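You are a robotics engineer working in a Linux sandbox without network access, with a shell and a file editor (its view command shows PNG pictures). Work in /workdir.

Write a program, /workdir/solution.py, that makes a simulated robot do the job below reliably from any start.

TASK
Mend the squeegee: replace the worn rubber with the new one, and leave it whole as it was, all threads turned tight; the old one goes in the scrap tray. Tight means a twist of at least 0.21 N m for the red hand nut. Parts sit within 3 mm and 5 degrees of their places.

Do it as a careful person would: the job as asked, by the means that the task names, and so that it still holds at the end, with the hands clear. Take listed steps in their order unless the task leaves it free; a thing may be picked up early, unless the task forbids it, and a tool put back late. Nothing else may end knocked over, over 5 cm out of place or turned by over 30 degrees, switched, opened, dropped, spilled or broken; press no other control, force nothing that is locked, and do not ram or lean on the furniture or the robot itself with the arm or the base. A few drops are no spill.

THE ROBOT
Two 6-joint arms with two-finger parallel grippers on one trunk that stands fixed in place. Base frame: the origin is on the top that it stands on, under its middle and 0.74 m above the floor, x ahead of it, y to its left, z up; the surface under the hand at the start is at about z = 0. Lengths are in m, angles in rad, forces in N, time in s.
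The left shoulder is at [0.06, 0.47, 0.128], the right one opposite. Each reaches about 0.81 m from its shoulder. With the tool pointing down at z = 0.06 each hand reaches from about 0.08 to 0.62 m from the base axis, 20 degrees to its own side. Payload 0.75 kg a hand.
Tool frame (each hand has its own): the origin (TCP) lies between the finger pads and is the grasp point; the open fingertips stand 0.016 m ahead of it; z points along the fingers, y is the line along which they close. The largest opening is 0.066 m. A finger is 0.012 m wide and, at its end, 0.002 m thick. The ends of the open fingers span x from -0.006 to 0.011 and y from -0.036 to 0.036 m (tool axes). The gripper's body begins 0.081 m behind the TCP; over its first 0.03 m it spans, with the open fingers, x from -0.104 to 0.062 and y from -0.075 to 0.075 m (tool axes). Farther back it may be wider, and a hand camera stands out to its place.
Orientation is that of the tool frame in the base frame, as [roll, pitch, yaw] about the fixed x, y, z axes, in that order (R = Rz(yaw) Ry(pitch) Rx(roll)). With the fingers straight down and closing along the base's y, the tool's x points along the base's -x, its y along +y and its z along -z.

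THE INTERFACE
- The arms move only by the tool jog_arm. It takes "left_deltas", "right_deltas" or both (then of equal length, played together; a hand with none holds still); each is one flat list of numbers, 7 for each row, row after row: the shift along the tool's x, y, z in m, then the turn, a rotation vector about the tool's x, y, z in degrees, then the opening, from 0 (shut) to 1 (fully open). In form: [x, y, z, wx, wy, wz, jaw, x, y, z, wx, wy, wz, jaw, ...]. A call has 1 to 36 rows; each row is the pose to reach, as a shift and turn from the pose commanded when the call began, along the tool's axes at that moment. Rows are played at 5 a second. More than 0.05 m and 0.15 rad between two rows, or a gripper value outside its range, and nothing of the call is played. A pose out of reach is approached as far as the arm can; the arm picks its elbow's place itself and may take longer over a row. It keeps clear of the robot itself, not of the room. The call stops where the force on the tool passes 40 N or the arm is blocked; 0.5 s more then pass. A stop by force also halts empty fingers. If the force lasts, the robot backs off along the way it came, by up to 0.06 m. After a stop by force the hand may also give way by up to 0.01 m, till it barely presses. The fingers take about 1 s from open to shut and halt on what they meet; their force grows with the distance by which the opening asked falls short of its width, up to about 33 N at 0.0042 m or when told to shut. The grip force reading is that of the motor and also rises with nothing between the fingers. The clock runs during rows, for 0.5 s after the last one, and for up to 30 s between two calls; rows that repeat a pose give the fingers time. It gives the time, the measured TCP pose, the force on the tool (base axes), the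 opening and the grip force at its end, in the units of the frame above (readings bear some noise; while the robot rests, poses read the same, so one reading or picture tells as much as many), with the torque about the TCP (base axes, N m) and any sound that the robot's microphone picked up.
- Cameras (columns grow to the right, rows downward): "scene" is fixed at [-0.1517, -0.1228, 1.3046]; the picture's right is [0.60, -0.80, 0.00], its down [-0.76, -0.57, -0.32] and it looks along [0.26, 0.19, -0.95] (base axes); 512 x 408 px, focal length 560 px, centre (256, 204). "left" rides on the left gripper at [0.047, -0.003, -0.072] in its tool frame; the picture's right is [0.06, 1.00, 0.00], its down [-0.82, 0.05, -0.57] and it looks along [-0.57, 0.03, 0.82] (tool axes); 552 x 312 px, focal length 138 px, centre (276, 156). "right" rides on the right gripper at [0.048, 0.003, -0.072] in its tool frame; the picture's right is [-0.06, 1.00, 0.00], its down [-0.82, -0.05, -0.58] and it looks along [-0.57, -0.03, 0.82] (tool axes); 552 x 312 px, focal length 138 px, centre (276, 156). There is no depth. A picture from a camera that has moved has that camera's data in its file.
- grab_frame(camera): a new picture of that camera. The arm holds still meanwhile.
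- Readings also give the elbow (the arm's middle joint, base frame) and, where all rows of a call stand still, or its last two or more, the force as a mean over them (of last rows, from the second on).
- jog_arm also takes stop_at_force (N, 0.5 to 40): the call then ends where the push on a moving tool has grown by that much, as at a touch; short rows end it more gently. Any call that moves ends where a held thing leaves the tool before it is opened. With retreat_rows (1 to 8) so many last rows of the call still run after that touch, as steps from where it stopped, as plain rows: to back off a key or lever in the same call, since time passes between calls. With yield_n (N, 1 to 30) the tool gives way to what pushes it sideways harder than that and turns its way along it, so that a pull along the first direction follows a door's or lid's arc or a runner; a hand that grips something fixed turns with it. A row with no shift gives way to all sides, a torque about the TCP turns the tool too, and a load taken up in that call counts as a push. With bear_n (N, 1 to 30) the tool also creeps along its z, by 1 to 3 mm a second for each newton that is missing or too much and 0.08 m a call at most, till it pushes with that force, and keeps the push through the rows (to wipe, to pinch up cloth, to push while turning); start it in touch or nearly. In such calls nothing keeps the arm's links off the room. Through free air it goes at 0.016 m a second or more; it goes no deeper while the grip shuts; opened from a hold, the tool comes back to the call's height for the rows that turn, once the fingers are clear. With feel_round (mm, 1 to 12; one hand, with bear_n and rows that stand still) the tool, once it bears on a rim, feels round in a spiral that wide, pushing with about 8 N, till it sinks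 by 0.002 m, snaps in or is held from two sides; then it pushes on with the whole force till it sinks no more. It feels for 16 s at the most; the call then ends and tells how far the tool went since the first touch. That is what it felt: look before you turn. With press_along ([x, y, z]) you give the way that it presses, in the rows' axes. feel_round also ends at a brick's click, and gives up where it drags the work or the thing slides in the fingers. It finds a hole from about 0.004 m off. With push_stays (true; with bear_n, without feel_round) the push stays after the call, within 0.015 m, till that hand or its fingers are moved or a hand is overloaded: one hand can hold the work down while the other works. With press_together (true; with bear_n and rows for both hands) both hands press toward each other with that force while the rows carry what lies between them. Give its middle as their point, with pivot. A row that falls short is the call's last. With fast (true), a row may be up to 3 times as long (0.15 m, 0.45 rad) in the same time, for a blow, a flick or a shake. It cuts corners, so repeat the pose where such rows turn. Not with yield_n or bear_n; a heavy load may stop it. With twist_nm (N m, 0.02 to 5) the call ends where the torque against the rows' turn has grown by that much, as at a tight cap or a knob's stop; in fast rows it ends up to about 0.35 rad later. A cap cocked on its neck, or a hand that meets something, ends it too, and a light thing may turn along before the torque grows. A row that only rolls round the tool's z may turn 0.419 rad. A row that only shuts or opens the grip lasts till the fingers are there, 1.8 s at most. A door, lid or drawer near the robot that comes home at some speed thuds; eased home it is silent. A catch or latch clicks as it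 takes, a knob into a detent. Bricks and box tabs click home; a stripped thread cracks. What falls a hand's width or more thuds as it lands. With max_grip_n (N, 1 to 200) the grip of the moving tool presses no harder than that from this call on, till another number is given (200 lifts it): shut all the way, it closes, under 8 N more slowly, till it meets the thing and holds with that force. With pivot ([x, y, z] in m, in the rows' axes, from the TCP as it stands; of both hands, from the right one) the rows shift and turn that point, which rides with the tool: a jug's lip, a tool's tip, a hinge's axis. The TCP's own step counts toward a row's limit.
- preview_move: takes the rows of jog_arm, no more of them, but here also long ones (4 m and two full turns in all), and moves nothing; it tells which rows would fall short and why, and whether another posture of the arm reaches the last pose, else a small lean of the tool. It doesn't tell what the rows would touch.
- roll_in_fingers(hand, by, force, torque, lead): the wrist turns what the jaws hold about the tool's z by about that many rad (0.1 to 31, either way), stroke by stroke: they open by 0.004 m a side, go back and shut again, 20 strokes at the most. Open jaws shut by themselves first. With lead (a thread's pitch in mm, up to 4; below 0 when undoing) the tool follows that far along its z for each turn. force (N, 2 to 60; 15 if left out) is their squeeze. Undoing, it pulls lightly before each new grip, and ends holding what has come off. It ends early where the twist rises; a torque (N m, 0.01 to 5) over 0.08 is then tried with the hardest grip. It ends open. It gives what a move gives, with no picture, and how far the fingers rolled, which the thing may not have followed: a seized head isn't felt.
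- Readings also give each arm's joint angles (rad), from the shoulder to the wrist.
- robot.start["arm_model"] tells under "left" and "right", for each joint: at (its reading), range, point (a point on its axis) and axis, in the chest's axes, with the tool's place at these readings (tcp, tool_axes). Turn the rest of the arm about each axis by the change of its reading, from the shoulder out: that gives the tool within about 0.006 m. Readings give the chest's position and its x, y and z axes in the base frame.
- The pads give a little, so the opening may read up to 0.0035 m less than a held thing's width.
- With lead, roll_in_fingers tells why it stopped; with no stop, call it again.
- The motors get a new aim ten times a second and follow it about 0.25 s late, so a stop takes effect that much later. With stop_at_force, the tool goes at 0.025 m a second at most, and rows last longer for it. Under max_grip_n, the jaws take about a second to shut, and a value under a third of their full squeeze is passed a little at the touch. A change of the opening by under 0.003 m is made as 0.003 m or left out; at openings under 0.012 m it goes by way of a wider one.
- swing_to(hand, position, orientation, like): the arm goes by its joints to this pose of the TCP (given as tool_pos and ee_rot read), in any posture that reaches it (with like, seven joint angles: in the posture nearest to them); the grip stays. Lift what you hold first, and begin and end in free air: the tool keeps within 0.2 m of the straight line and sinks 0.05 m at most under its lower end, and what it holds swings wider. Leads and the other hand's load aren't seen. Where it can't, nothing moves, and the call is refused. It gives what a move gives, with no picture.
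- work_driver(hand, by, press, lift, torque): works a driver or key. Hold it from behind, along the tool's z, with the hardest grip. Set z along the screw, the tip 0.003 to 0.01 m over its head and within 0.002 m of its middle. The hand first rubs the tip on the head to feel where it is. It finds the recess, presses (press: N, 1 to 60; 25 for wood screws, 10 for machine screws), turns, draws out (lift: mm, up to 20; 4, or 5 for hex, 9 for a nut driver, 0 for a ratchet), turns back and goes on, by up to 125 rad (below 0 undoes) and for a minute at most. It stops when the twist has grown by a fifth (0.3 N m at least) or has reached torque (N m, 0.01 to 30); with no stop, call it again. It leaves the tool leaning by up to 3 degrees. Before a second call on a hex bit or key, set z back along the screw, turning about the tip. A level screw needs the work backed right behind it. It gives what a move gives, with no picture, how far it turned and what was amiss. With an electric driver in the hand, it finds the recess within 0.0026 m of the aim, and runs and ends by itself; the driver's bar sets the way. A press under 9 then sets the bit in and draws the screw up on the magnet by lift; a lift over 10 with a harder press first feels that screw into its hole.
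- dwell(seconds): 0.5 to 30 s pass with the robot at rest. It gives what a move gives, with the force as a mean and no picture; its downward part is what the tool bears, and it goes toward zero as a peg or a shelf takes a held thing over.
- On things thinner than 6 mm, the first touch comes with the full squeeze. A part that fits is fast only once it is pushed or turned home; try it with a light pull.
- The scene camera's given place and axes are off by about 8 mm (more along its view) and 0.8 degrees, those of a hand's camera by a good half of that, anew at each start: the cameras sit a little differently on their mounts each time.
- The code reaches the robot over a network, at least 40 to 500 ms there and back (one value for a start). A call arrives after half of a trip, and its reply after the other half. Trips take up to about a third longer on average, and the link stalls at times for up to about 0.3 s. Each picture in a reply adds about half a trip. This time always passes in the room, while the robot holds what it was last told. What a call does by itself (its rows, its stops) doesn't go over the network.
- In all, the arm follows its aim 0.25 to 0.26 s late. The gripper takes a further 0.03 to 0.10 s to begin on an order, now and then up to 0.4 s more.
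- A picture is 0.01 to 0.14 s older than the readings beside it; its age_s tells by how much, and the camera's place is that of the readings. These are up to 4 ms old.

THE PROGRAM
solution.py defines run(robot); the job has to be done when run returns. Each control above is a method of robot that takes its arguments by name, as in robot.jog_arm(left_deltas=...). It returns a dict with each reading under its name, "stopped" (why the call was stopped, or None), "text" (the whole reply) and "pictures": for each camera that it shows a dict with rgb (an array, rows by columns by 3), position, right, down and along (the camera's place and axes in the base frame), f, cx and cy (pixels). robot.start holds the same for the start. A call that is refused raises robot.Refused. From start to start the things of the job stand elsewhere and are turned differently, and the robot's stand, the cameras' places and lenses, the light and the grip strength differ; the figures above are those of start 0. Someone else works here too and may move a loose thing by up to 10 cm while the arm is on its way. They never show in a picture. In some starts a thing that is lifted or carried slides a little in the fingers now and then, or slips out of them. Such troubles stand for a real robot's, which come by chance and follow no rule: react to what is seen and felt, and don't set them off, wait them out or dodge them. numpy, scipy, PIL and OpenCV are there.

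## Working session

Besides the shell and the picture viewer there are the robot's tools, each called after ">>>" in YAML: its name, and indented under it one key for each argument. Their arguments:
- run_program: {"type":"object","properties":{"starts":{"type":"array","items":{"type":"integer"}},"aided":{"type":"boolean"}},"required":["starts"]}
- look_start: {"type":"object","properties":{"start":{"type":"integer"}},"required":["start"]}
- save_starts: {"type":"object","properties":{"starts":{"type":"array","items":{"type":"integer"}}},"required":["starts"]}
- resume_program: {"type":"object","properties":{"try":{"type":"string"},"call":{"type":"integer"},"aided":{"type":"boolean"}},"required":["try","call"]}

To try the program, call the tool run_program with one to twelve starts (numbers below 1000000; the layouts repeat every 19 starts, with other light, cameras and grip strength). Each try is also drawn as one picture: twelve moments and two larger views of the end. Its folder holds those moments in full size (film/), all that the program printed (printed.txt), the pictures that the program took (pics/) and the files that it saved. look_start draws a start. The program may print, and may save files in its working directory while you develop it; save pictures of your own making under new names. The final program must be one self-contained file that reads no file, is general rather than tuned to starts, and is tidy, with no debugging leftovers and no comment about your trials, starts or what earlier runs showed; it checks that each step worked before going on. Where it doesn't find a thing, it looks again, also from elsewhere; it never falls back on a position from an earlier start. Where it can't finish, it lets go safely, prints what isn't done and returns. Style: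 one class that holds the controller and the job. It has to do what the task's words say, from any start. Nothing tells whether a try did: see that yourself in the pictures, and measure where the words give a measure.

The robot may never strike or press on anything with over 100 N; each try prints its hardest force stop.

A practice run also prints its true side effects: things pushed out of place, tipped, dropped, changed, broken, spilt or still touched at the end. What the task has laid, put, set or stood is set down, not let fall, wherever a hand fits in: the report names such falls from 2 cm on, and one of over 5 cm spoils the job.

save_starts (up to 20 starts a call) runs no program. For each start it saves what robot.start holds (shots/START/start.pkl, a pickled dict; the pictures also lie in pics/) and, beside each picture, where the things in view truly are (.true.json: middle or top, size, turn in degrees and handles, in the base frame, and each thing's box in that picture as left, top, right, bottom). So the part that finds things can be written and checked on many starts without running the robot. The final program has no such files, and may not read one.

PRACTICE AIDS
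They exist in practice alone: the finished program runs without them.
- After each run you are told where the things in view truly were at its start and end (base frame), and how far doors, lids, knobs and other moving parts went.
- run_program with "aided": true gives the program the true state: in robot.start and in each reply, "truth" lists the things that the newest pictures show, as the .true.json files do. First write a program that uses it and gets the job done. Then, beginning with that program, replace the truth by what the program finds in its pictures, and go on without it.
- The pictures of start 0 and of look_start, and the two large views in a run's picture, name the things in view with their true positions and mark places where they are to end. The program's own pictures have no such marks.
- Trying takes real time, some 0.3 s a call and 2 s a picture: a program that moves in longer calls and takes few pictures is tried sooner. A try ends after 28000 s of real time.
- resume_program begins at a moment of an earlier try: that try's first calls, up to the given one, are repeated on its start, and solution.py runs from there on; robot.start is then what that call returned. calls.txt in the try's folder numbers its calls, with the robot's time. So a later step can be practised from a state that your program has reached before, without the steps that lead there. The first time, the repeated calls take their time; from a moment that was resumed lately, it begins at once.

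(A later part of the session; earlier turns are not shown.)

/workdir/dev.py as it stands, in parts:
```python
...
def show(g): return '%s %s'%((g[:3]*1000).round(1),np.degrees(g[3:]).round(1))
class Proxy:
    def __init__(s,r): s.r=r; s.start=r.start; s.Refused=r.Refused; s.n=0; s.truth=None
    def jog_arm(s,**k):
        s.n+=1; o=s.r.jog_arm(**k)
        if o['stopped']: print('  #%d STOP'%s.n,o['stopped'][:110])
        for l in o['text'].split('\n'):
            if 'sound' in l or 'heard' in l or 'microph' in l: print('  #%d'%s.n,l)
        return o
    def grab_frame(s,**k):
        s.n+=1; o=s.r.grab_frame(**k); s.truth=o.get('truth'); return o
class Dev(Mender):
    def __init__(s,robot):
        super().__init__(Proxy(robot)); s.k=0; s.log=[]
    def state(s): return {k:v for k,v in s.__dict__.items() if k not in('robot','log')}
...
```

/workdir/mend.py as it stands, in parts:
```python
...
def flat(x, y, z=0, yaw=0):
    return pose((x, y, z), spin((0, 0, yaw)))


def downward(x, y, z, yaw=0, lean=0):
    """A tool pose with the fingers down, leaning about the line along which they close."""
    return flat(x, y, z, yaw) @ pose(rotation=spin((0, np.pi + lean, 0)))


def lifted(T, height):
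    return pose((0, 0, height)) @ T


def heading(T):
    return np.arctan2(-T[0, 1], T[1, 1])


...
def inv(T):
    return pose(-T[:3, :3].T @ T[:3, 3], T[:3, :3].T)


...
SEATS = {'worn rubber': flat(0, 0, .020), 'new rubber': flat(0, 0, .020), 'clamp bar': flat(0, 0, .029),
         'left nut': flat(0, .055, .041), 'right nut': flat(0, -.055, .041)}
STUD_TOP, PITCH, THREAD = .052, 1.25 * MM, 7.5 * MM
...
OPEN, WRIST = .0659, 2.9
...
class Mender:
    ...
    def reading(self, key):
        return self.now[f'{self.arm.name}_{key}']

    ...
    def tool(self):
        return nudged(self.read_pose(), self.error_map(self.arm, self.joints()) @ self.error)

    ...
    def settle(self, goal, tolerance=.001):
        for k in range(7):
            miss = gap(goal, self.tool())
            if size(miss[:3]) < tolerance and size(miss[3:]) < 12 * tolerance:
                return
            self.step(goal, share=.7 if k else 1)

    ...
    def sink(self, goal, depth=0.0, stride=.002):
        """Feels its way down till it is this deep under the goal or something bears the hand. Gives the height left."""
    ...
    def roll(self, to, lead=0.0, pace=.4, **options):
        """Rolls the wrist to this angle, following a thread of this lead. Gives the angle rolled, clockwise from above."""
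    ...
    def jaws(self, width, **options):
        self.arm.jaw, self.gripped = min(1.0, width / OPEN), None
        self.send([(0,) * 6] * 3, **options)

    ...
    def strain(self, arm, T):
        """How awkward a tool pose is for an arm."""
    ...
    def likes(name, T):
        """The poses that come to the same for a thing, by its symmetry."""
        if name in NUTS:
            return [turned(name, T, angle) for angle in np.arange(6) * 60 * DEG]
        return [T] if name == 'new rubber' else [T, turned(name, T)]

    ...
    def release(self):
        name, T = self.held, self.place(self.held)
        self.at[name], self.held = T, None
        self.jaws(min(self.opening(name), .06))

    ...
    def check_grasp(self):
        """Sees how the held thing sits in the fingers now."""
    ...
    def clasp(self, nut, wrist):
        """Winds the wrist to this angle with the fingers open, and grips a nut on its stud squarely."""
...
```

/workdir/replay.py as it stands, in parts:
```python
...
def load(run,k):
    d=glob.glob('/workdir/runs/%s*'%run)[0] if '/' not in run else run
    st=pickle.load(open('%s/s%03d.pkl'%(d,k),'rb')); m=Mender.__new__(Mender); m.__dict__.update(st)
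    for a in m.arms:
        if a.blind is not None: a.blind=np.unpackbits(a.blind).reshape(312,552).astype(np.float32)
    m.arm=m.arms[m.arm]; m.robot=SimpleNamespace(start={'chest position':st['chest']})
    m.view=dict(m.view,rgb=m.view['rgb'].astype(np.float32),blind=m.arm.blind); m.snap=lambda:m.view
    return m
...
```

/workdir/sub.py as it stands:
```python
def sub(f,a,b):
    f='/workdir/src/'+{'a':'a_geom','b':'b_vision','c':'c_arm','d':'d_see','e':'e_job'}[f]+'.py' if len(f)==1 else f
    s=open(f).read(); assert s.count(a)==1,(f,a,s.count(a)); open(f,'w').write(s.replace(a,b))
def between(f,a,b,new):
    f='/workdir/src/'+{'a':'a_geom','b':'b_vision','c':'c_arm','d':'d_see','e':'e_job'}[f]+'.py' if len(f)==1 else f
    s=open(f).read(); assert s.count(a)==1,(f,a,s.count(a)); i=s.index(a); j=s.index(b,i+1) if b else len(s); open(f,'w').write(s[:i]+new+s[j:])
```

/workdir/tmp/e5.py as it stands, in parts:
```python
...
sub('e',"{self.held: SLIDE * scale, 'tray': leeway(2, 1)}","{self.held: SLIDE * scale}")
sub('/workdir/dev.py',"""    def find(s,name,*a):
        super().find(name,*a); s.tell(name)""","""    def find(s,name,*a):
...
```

View /workdir/tmp/v.png

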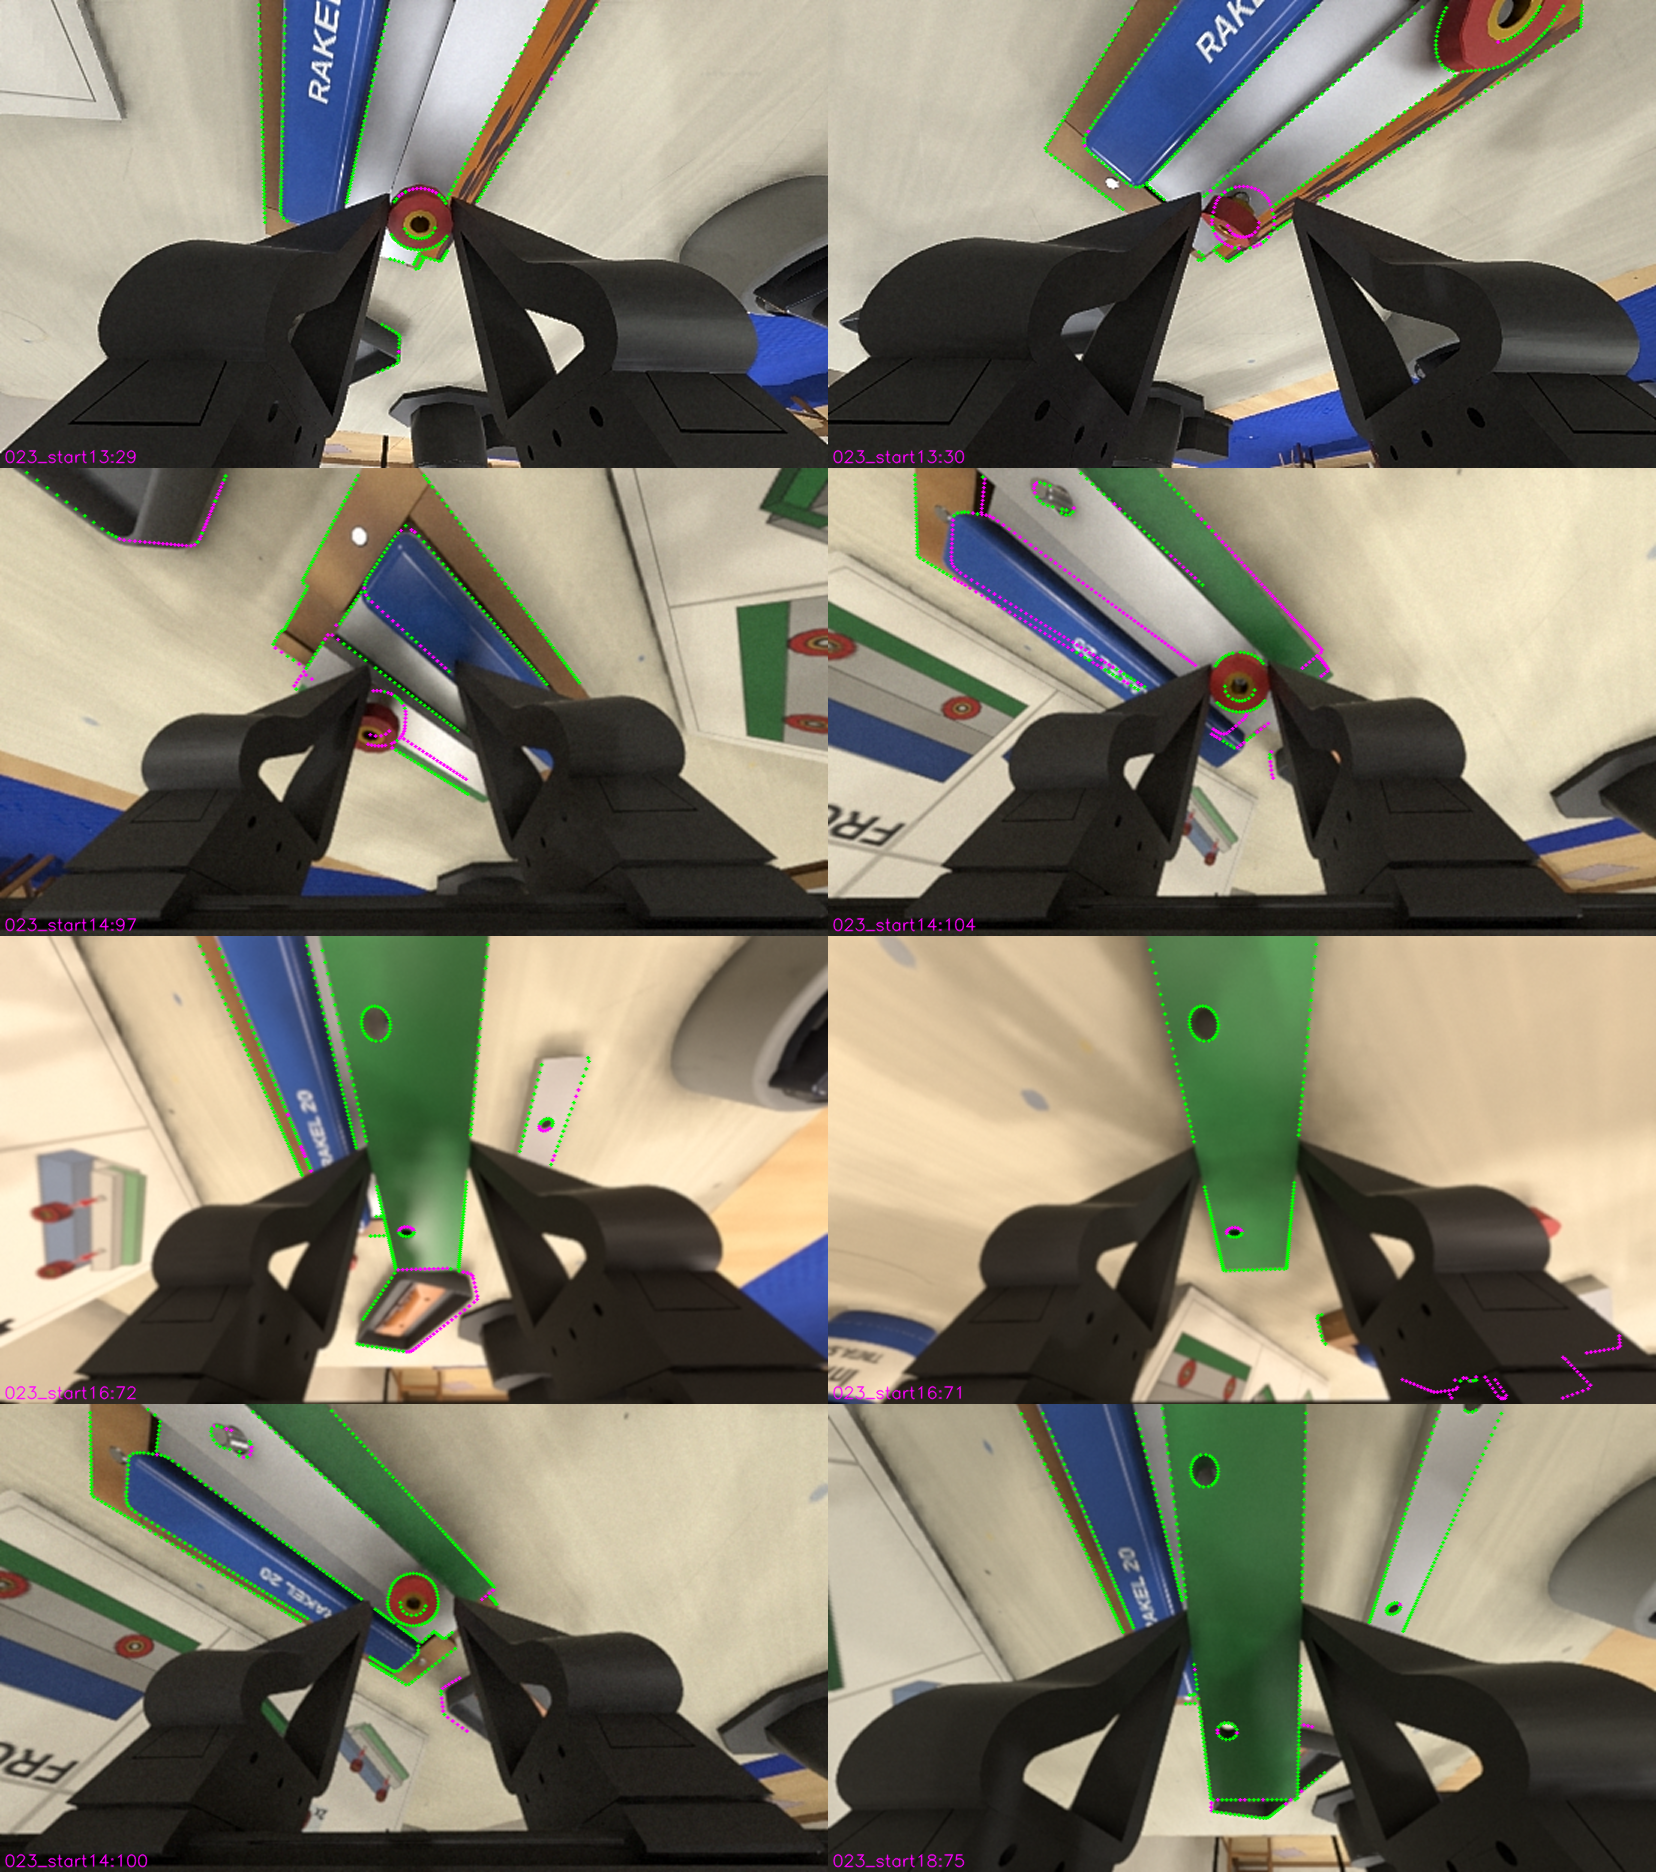

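```bash
cd /workdir && python3 replay.py 1.5 2 023_start14:95 023_start14:96 023_start14:97:raw 023_start14:98 023_start14:103 023_start14:104:raw 023_start14:105:raw 023_start14:106:raw| cut -c1-200; sed -n 205,235p runs/023_start14/dev.txt | cut -c1-200; python3 - <<'E'
from replay import *
for k in (95,96,97,98,100,103,104,105,106):
    m=load('023_start14',k); print(k,m.n,show(gap(m.tool(),downward(0,0,0,heading(m.tool())))),np.degrees(heading(m.tool())).round(),m.reading('ft_force'),m.reading('moment'),m.reading('width'),[(t['name'][:8],t['centre'],t['yaw'],t['tilt']) for t in m.truth if 'centre' in t and t['name'][:3] in('red','squ')])
E
```

```text
023_start14:95 460 {'cradle': (0.96, 0.95), 'handle': (0.95, 0.91), 'tray': (0.25, 0.25), 'new rubber': (0.84, 0.2), 'clamp bar': (0.85, 0.57), 'left nut': (0.87, 0.83)}
023_start14:96 480 {'cradle': (0.95, 0.95), 'handle': (0.81, 0.74), 'tray': (0.05, 0.0), 'new rubber': (0.78, 0.25), 'clamp bar': (0.89, 0.87), 'left nut': (0.92, 0.89)}
023_start14:98 496 {'cradle': (0.95, 0.92), 'handle': (0.57, 0.54), 'tray': (0.37, 0.11), 'new rubber': (0.86, 0.14), 'clamp bar': (0.94, 0.78)}
023_start14:103 515 {'cradle': (0.76, 0.65), 'handle': (0.76, 0.48), 'tray': (0.31, 0.25), 'new rubber': (0.94, 0.75), 'clamp bar': (0.75, 0.44), 'left nut': (0.89, 0.86)}
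  #515 v103.1 r take [ 0.1  0.1 -0.2] [ 0.   0.  -0.1] crade 0.87/0.81 hande 0.90/0.80 trayy 0.23/0.22 new r 0.94/0.75 clamr 0.78/0.62 leftt 0.91/0.91
  #519 v104.1 r check_grasp [-0.7  0.4 -0. ] [-0. -0. -0.] crade 0.44/0.36 hande 0.14/0.11 trayy 0.17/0.12 new r 0.18/0.00 clamr 0.53/0.40 leftt 0.91/0.91
  #522 v105.1 r check_grasp [-0.3  0.3 -0.2] [-0.1 -0.1  0.1] crade 0.50/0.25 hande 0.23/0.16 trayy 0.23/0.20 new r 0.89/0.29 clamr 0.42/0.29 leftt 0.91/0.91
  #534 sink left -1.4 [-0.4  1.  -1.4] [ 0.3  0.  -0. ] [-1.9, 5.1, 8.8]
  #538 v106.1 r see_nut [0.3 0.3 0.3] [-0.1  0.  -0.1] crade 0.96/0.96 hande 0.93/0.92 trayy 0.27/0.21 new r 0.65/0.00 clamr 0.78/0.00 leftt 0.93/0.93
    height 7.2 -0.21
  #548 sink left -0.2 [ 0.   0.1 -0.2] [-0.1 -0.1  0.1] [2.6, 3.0, 9.2]
  #552 v107.1 r see_nut [-0.2 -0.2  0.1] [-0.1  0.  -0.1] crade 0.97/0.96 hande 0.94/0.94 new r 0.56/0.00 clamr 0.88/0.00 leftt 0.94/0.93
    height 6.2 -0.14
  #562 sink left -0.1 [-0.1  0.  -0.1] [ 0.2 -0.  -0.2] [1.0, 2.4, 7.7]
  #566 v108.1 r see_nut [0.2 0.5 0.1] [ 0. -0. -0.] crade 0.96/0.96 hande 0.96/0.94 new r 0.62/0.00 clamr 0.90/0.00 leftt 0.91/0.87
    height 5.2 -0.1
  #577 v109.1 r see_nut [ 0.1 -0.5 -0.3] [0. 0. 0.] crade 0.96/0.95 hande 0.79/0.72 new r 0.88/0.62 clamr 0.93/0.87 leftt 0.92/0.90
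    height 3.9 -0.09
  #587 v110.1 r see_nut [0.2 0.1 0.1] [0. 0. 0.] crade 0.97/0.96 hande 0.83/0.78 trayy 0.11/0.00 new r 0.90/0.75 clamr 0.92/0.87 leftt 0.94/0.93
    height 2.5 -0.16
  #600 v111.1 r see_nut [-0.   0.2 -0.2] [-0.1 -0.   0. ] crade 0.97/0.97 hande 0.85/0.81 new r 0.80/0.25 clamr 0.93/0.88 leftt 0.92/0.91
    height 2.1 -0.11
  #610 STOP stopped in row 22 (right hand): the torque grew by the amount asked; the commanded pose is now the measured on
  #615 TIGHTEN drag 0.15 twist 0.41 last 0.41 steps 5
  #617 v112.1 r see_nut [-0.4 -0.3  0.8] [ 0.1 -0.1  0.1] crade 0.93/0.91 hande 0.93/0.85 right 0.69/0.60 trayy 0.36/0.00 new r 0.80/0.67 clamr 0.82/0.79 leftt 0.93/0.93
    height 0.9 0.09
  #619 v113.1 r put_on [0.1 0.1 0.5] [ 0.1 -0.1  0. ] crade 0.95/0.93 hande 0.93/0.86 right 0.67/0.67 trayy 0.10/0.00 new r 0.81/0.64 clamr 0.84/0.71 leftt 0.93/0.92
  AT left nut [278.1 -41.4  49.4] 179.0 ('true', [0.281, -0.044, 0.049], -138.0, 0)
#619 t=1006 STEP put_on right nut
  #623 v114.1 r identify [0.2 0.1 0.3] [ 0. -0.  0.] crade 0.91/0.86 hande 0.75/0.50 new r 0.87/0.80 clamr 0.76/0.71 right 0.90/0.89
  AT right nut [ 281.5 -299.     8. ] -180.0 ('true', [0.286, -0.301, 0.008], -118.0, 0)
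  plan right nut ('right', np.float64(-135.0), np.float64(-0.0))
  #626 v115.1 r still_there [ 0.1 -0.4 -0. ] [-0.  0. -0.] crade 0.83/0.70 hande 0.80/0.40 right 0.90/0.89
  #630 v116.1 r still_there [ 0.1 -0.3  0.1] [-0.  0. -0.] crade 0.89/0.80 hande 0.38/0.00 right 0.94/0.93
  #634 sink left -1.7 [-0.7 -0.4 -1.7] [-0.2  0.3  0. ] [-1.7, -0.5, 2.3]
95 460 [278.4 -41.7  78.1] [ 0.2 -0.4  0. ] 44.0 [3.4, 8.7, 0.9] [-0.06, 0.11, -0.13] 0.0281 [('red hand', [0.28, -0.045, 0.067], -118.0, 0), ('red hand', [0.286, -0.301, 0.008], -118.0, 0), ('squeegee', [0.31, -0.101, 0.032], -90.0, 0)]
96 480 [282.8 -41.9  65.3] [ 0.1 -0.2  0. ] -132.0 [1.4, 4.8, -2.1] [0.04, -0.09, -0.09] 0.043 [('red hand', [0.281, -0.045, 0.056], -119.0, 0), ('red hand', [0.286, -0.301, 0.008], -118.0, 0), ('squeegee', [0.311, -0.1, 0.032], -90.0, 0)]
97 491 [303.7 -43.5  61.1] [ 1.4 -2.   0. ] -135.0 [10.8, 10.8, -0.6] [-0.71, -0.26, -1.06] 0.0438 [('red hand', [0.274, -0.047, 0.058], -105.0, 8), ('red hand', [0.286, -0.301, 0.008], -118.0, 0), ('squeegee', [0.307, -0.101, 0.039], -90.0, 8)]
98 496 [287.7 -27.2 161.4] [ 0.4 -0.4  0. ] 63.0 [-5.8, -13.1, -4.9] [0.07, -0.11, 0.13] 0.066 [('red hand', [0.28, -0.046, 0.055], -96.0, 0), ('red hand', [0.286, -0.301, 0.008], -118.0, 0), ('squeegee', [0.31, -0.101, 0.032], -90.0, 0)]
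100 505 [277.2 -44.2  88.8] [-0.1  0.1  0. ] 44.0 [-6.2, -11.9, -2.2] [0.14, 0.05, -0.01] 0.043 [('red hand', [0.28, -0.046, 0.055], -96.0, 0), ('red hand', [0.286, -0.301, 0.008], -118.0, 0), ('squeegee', [0.31, -0.101, 0.032], -90.0, 0)]
103 515 [276.5 -44.1  68.5] [-0.6  0.1 -0. ] 45.0 [-2.4, -5.4, -10.5] [0.35, 0.08, 0.03] 0.0283 [('red hand', [0.279, -0.047, 0.058], -96.0, 1), ('red hand', [0.286, -0.301, 0.008], -118.0, 0), ('squeegee', [0.309, -0.101, 0.034], -90.0, 1)]
104 519 [280.1 -42.5  88.2] [-0.3  0.  -0. ] 44.0 [6.3, 14.7, -7.6] [0.25, 0.29, -0.04] 0.0283 [('red hand', [0.282, -0.045, 0.078], -93.0, 9), ('red hand', [0.286, -0.301, 0.008], -118.0, 0), ('squeegee', [0.312, -0.098, 0.05], -92.0, 9)]
105 522 [277.7 -43.8  78.5] [-0.9  0.8 -0. ] 45.0 [-5.6, -8.6, -4.7] [0.09, 0.14, 0.21] 0.0282 [('red hand', [0.281, -0.046, 0.068], -93.0, 5), ('red hand', [0.286, -0.301, 0.008], -118.0, 0), ('squeegee', [0.31, -0.1, 0.042], -91.0, 5)]
106 538 [288.  -43.9  62.9] [-0.8  1.3  0. ] -133.0 [-5.2, -3.5, -0.8] [0.12, -0.12, -0.21] 0.0435 [('red hand', [0.279, -0.046, 0.056], 1.0, 0), ('red hand', [0.286, -0.301, 0.008], -118.0, 0), ('squeegee', [0.31, -0.101, 0.032], -89.0, 0)]
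```

View /workdir/tmp/v.png

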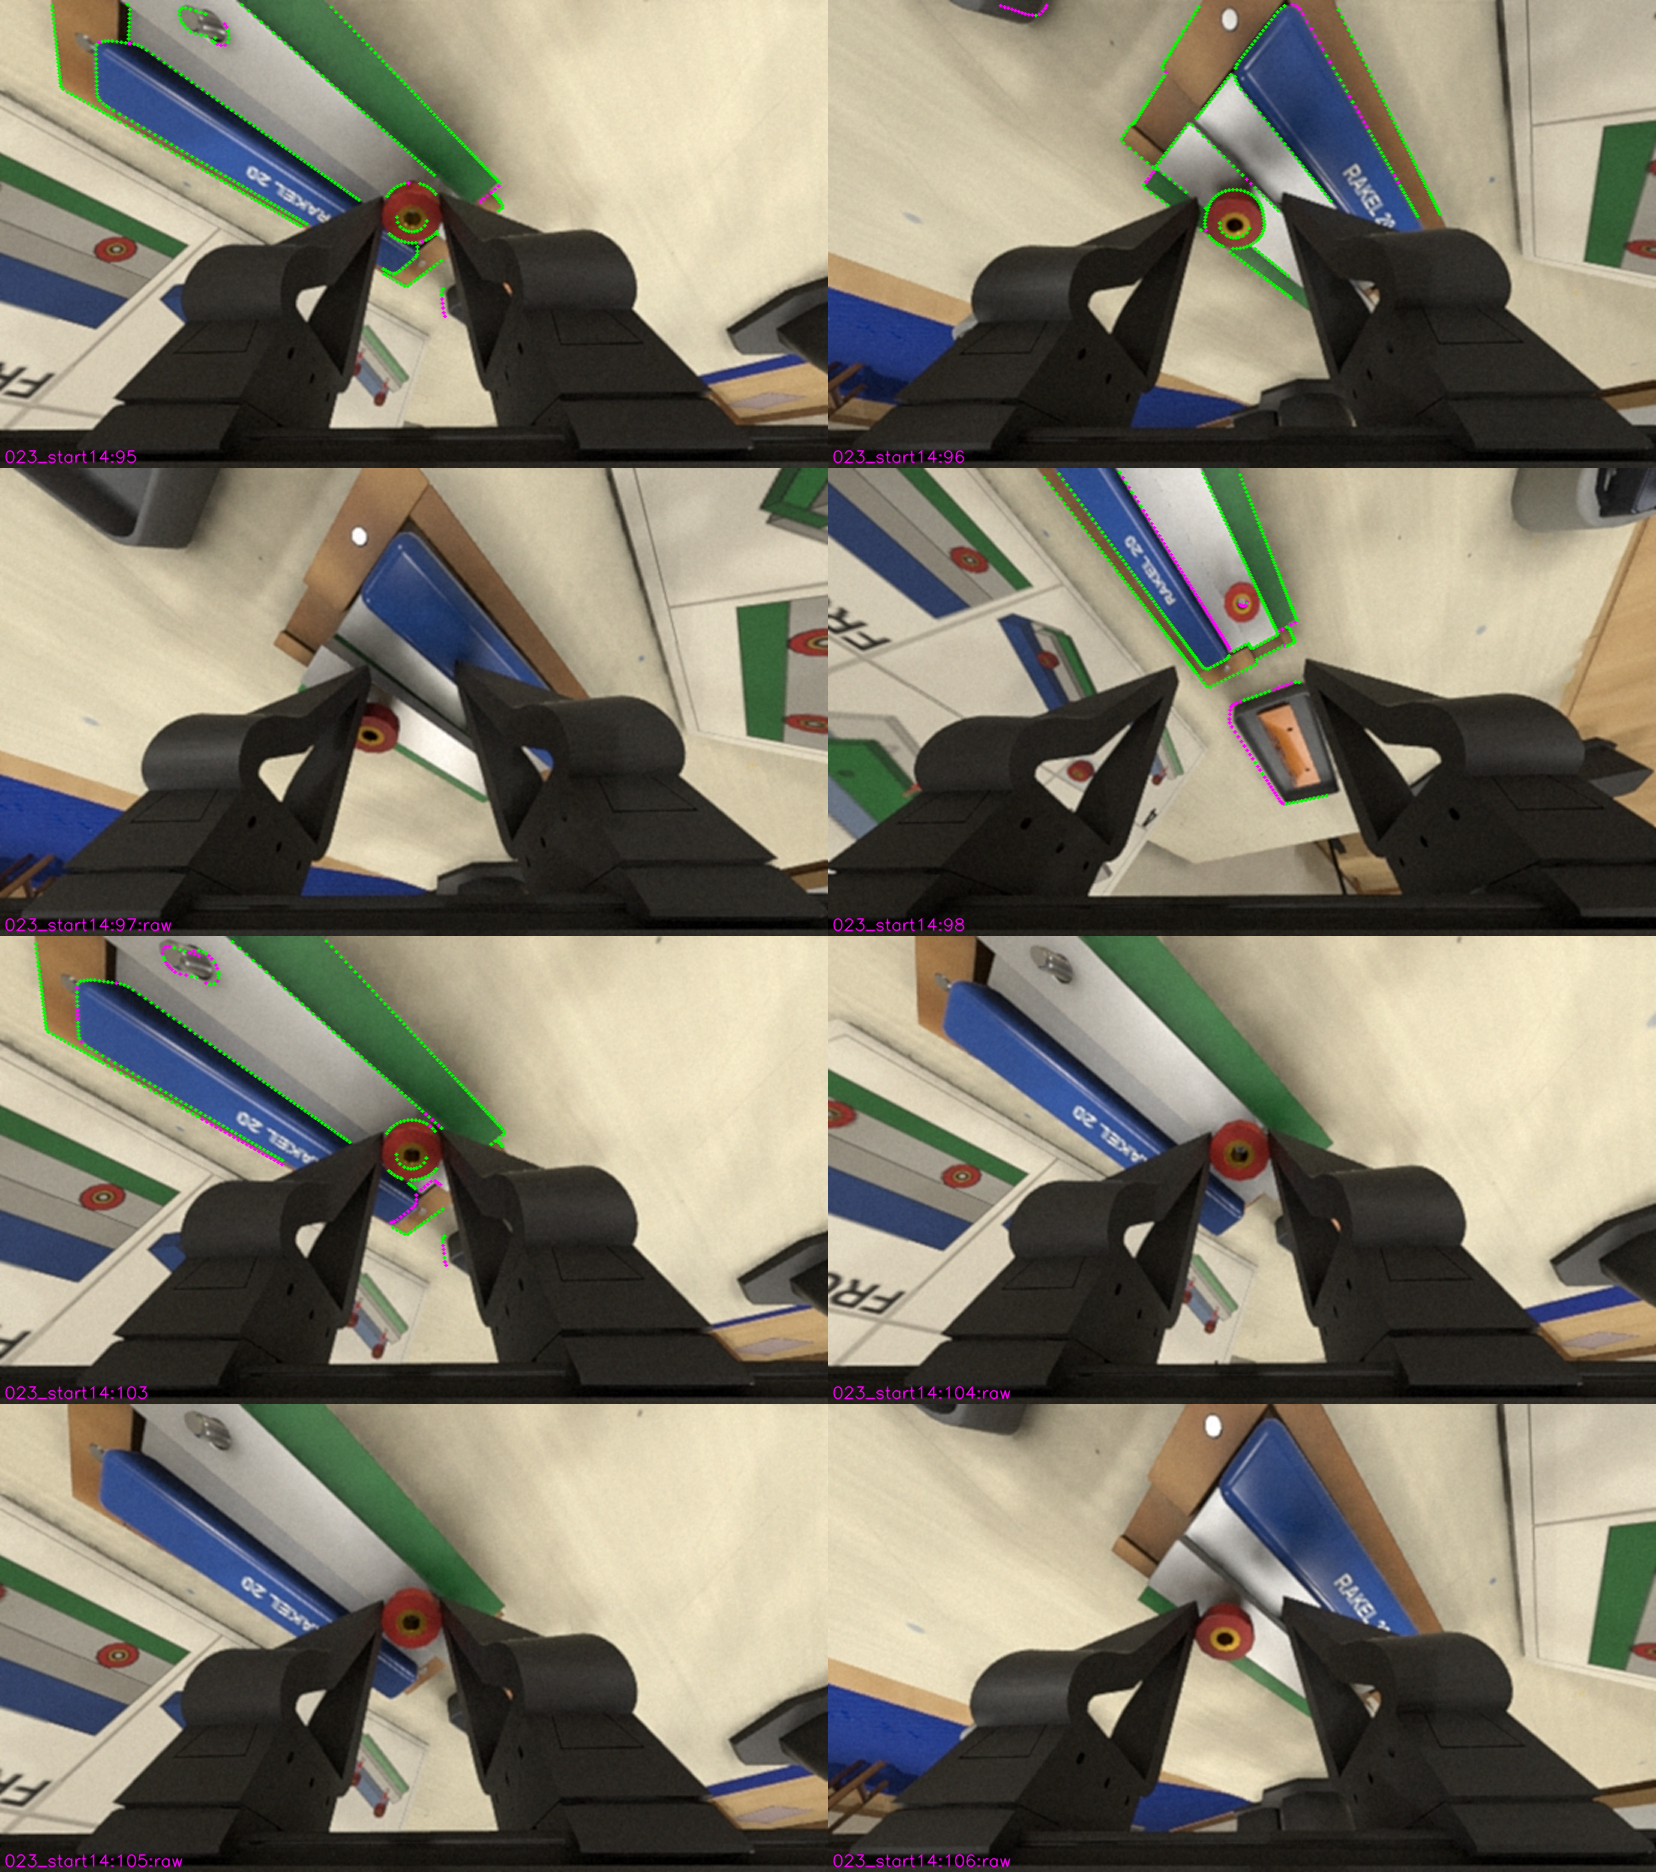

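```bash
cd /workdir && python3 - <<'E'
from sub import *
sub('/workdir/dev.py',"""        s.n+=1; o=s.r.jog_arm(**k)
""","""        s.n+=1; o=s.r.jog_arm(**k)
        a='left' if 'left_deltas' in k else 'right'; d=np.array(k[a+'_deltas']); f=[]; fr=sys._getframe(2)
        while fr and len(f)<5:
            if fr.f_code.co_filename.endswith('mend.py') and fr.f_code.co_name not in('play','send'): f.append(fr.f_code.co_name)
            fr=fr.f_back
        lead=getattr(s,'m',None) and s.m.arm.lead*1000
        print('#%d t=%.1f %s %s rows %d %s %s jaw %.2f -> %s %s F%s M%s w%.1f q%s lead%s %s'%(s.n,o['t'],a[0],'<'.join(f[:3]),len(d)//7,(d[-7:-4]*1000).round(1),d[-4:-1].round(1),d[-1],np.array(o[a+'_tool_pos'])*1000,np.degrees(o[a+'_ee_rot']).round(1),o[a+'_ft_force'],o[a+'_moment'],o[a+'_width']*1000,o[a+'_joint angles'],lead,'REACH' if 'out of reach' in o['text'] else ''),file=s.trace)
""")
sub('/workdir/dev.py',"s.n=0; s.truth=None","s.n=0; s.truth=None; s.trace=open('trace.txt','w',buffering=1)")
sub('/workdir/dev.py',"s.k=0; s.log=[]","s.k=0; s.log=[]; s.robot.m=s")
open('/workdir/dev.py','a').write('''
def resumed(robot,run,k):
    """Dev object as it was at snapshot k of that run; resume at its call n."""
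    import replay
    m=replay.load(run,k); d=Dev.__new__(Dev); d.__dict__.update({a:b for a,b in m.__dict__.items() if a not in('snap','truth','n','chest')}); d.robot=Proxy(robot); d.robot.n=m.n; d.robot.m=d; d.log=[]
    return d
''')
E
cat > solution.py <<'E'
import sys; sys.path.insert(0,'/workdir')
from dev import *
def run(robot):
    m=resumed(robot,'023_start14',95)
    name='left nut'; base='handle'; seat=lifted(SEATS[name], THREAD - .0003); rim=STUD_TOP - seat[2, 3]
    seat = min(m.likes(name, seat), key=lambda T: m.strain(m.arm, m.at[base] @ T @ inv(m.at[name])))
    goal=lambda: m.at[base] @ seat @ inv(m.at[name])
    m.check_grasp(); m.settle(lifted(goal(), rim + .004), .0008); m.sink(goal(),depth=.003); m.release()
    T = m.at[name]; m.at[name] = flat(T[0, 3], T[1, 3], (m.at[base] @ seat)[2, 3], heading(T))
    for _ in range(2):
        m.clasp(name,WRIST); m.sink(m.tool(), depth=.003, stride=.0015); m.roll(-WRIST,PITCH,.4,twist_nm=.15)
    m.jaws(.043); 
    for w in np.linspace(-WRIST,WRIST,7)[1:]: m.roll(w)
E
```

```text
(no output)
```

>>> resume_program:
  try: "023_start14"
  call: 460
  aided: true

```text
start 14: the program ran to its end; ended at 808 s after 45 calls; force stops 0; side effects: none; picture: runs/025_start14/film.png
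truly, at the start (base frame, m): new rubber middle [0.069, -0.261, 0.005], turned -152.0 degrees; clamp bar middle [0.28, -0.1, 0.035], turned -90.0 degrees; red hand nut middle [0.28, -0.045, 0.049], turned -90.0 degrees; red hand nut middle [0.28, -0.155, 0.049], turned -90.0 degrees; worn rubber middle [0.268, -0.1, 0.025], turned -90.0 degrees; scrap tray top [0.329, 0.204, 0.004], turned -95.0 degrees; squeegee handle middle [0.31, -0.1, 0.032], turned -90.0 degrees; leaflet middle [0.529, -0.081, 0.133], turned -94.0 degrees; scrap tray middle [0.329, 0.204, 0.015], turned -95.0 degrees
truly, at the end (base frame, m): new rubber middle [0.268, -0.099, 0.025], turned -90.0 degrees; clamp bar middle [0.28, -0.099, 0.035], turned -90.0 degrees; red hand nut middle [0.28, -0.044, 0.054], turned -59.0 degrees; red hand nut middle [0.286, -0.301, 0.008], turned -118.0 degrees; worn rubber middle [0.325, 0.205, 0.009], turned 85.0 degrees; scrap tray top [0.324, 0.204, 0.004], turned -95.0 degrees; squeegee handle middle [0.31, -0.099, 0.032], turned -90.0 degrees; leaflet middle [0.529, -0.081, 0.133], turned -94.0 degrees; scrap tray middle [0.324, 0.204, 0.015], turned -95.0 degrees
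  #461 v096.1 r check_grasp [-0.   0.2  0.1] [0. 0. 0.] crade 0.96/0.95 hande 0.94/0.86 trayy 0.25/0.25 new r 0.84/0.20 clamr 0.84/0.43 leftt 0.89/0.87
  #471 sink left 0.2 [-0.   1.   0.2] [ 0.2 -0.1 -0.3] [-1.5, -0.5, 12.1]
  #475 v097.1 r see_nut [-0.2 -0.   0.5] [-0.1 -0.1 -0. ] crade 0.96/0.96 hande 0.92/0.91 new r 0.71/0.70 clamr 0.90/0.88 leftt 0.93/0.93
    height 7.5 -0.07
  #483 sink left -0.1 [ 0.  -0.  -0.1] [-0.1  0.1 -0. ] [-6.7, -11.4, 7.4]
  #487 v098.1 r see_nut [ 0.1  0.1 -0. ] [ 0. -0.  0.] crade 0.96/0.96 hande 0.94/0.94 new r 0.86/0.75 clamr 0.91/0.88 leftt 0.94/0.93
    height 6.7 -0.11
  #497 sink left -0.2 [ 0.   0.1 -0.2] [0. 0. 0.] [-3.2, -3.9, 8.1]
```

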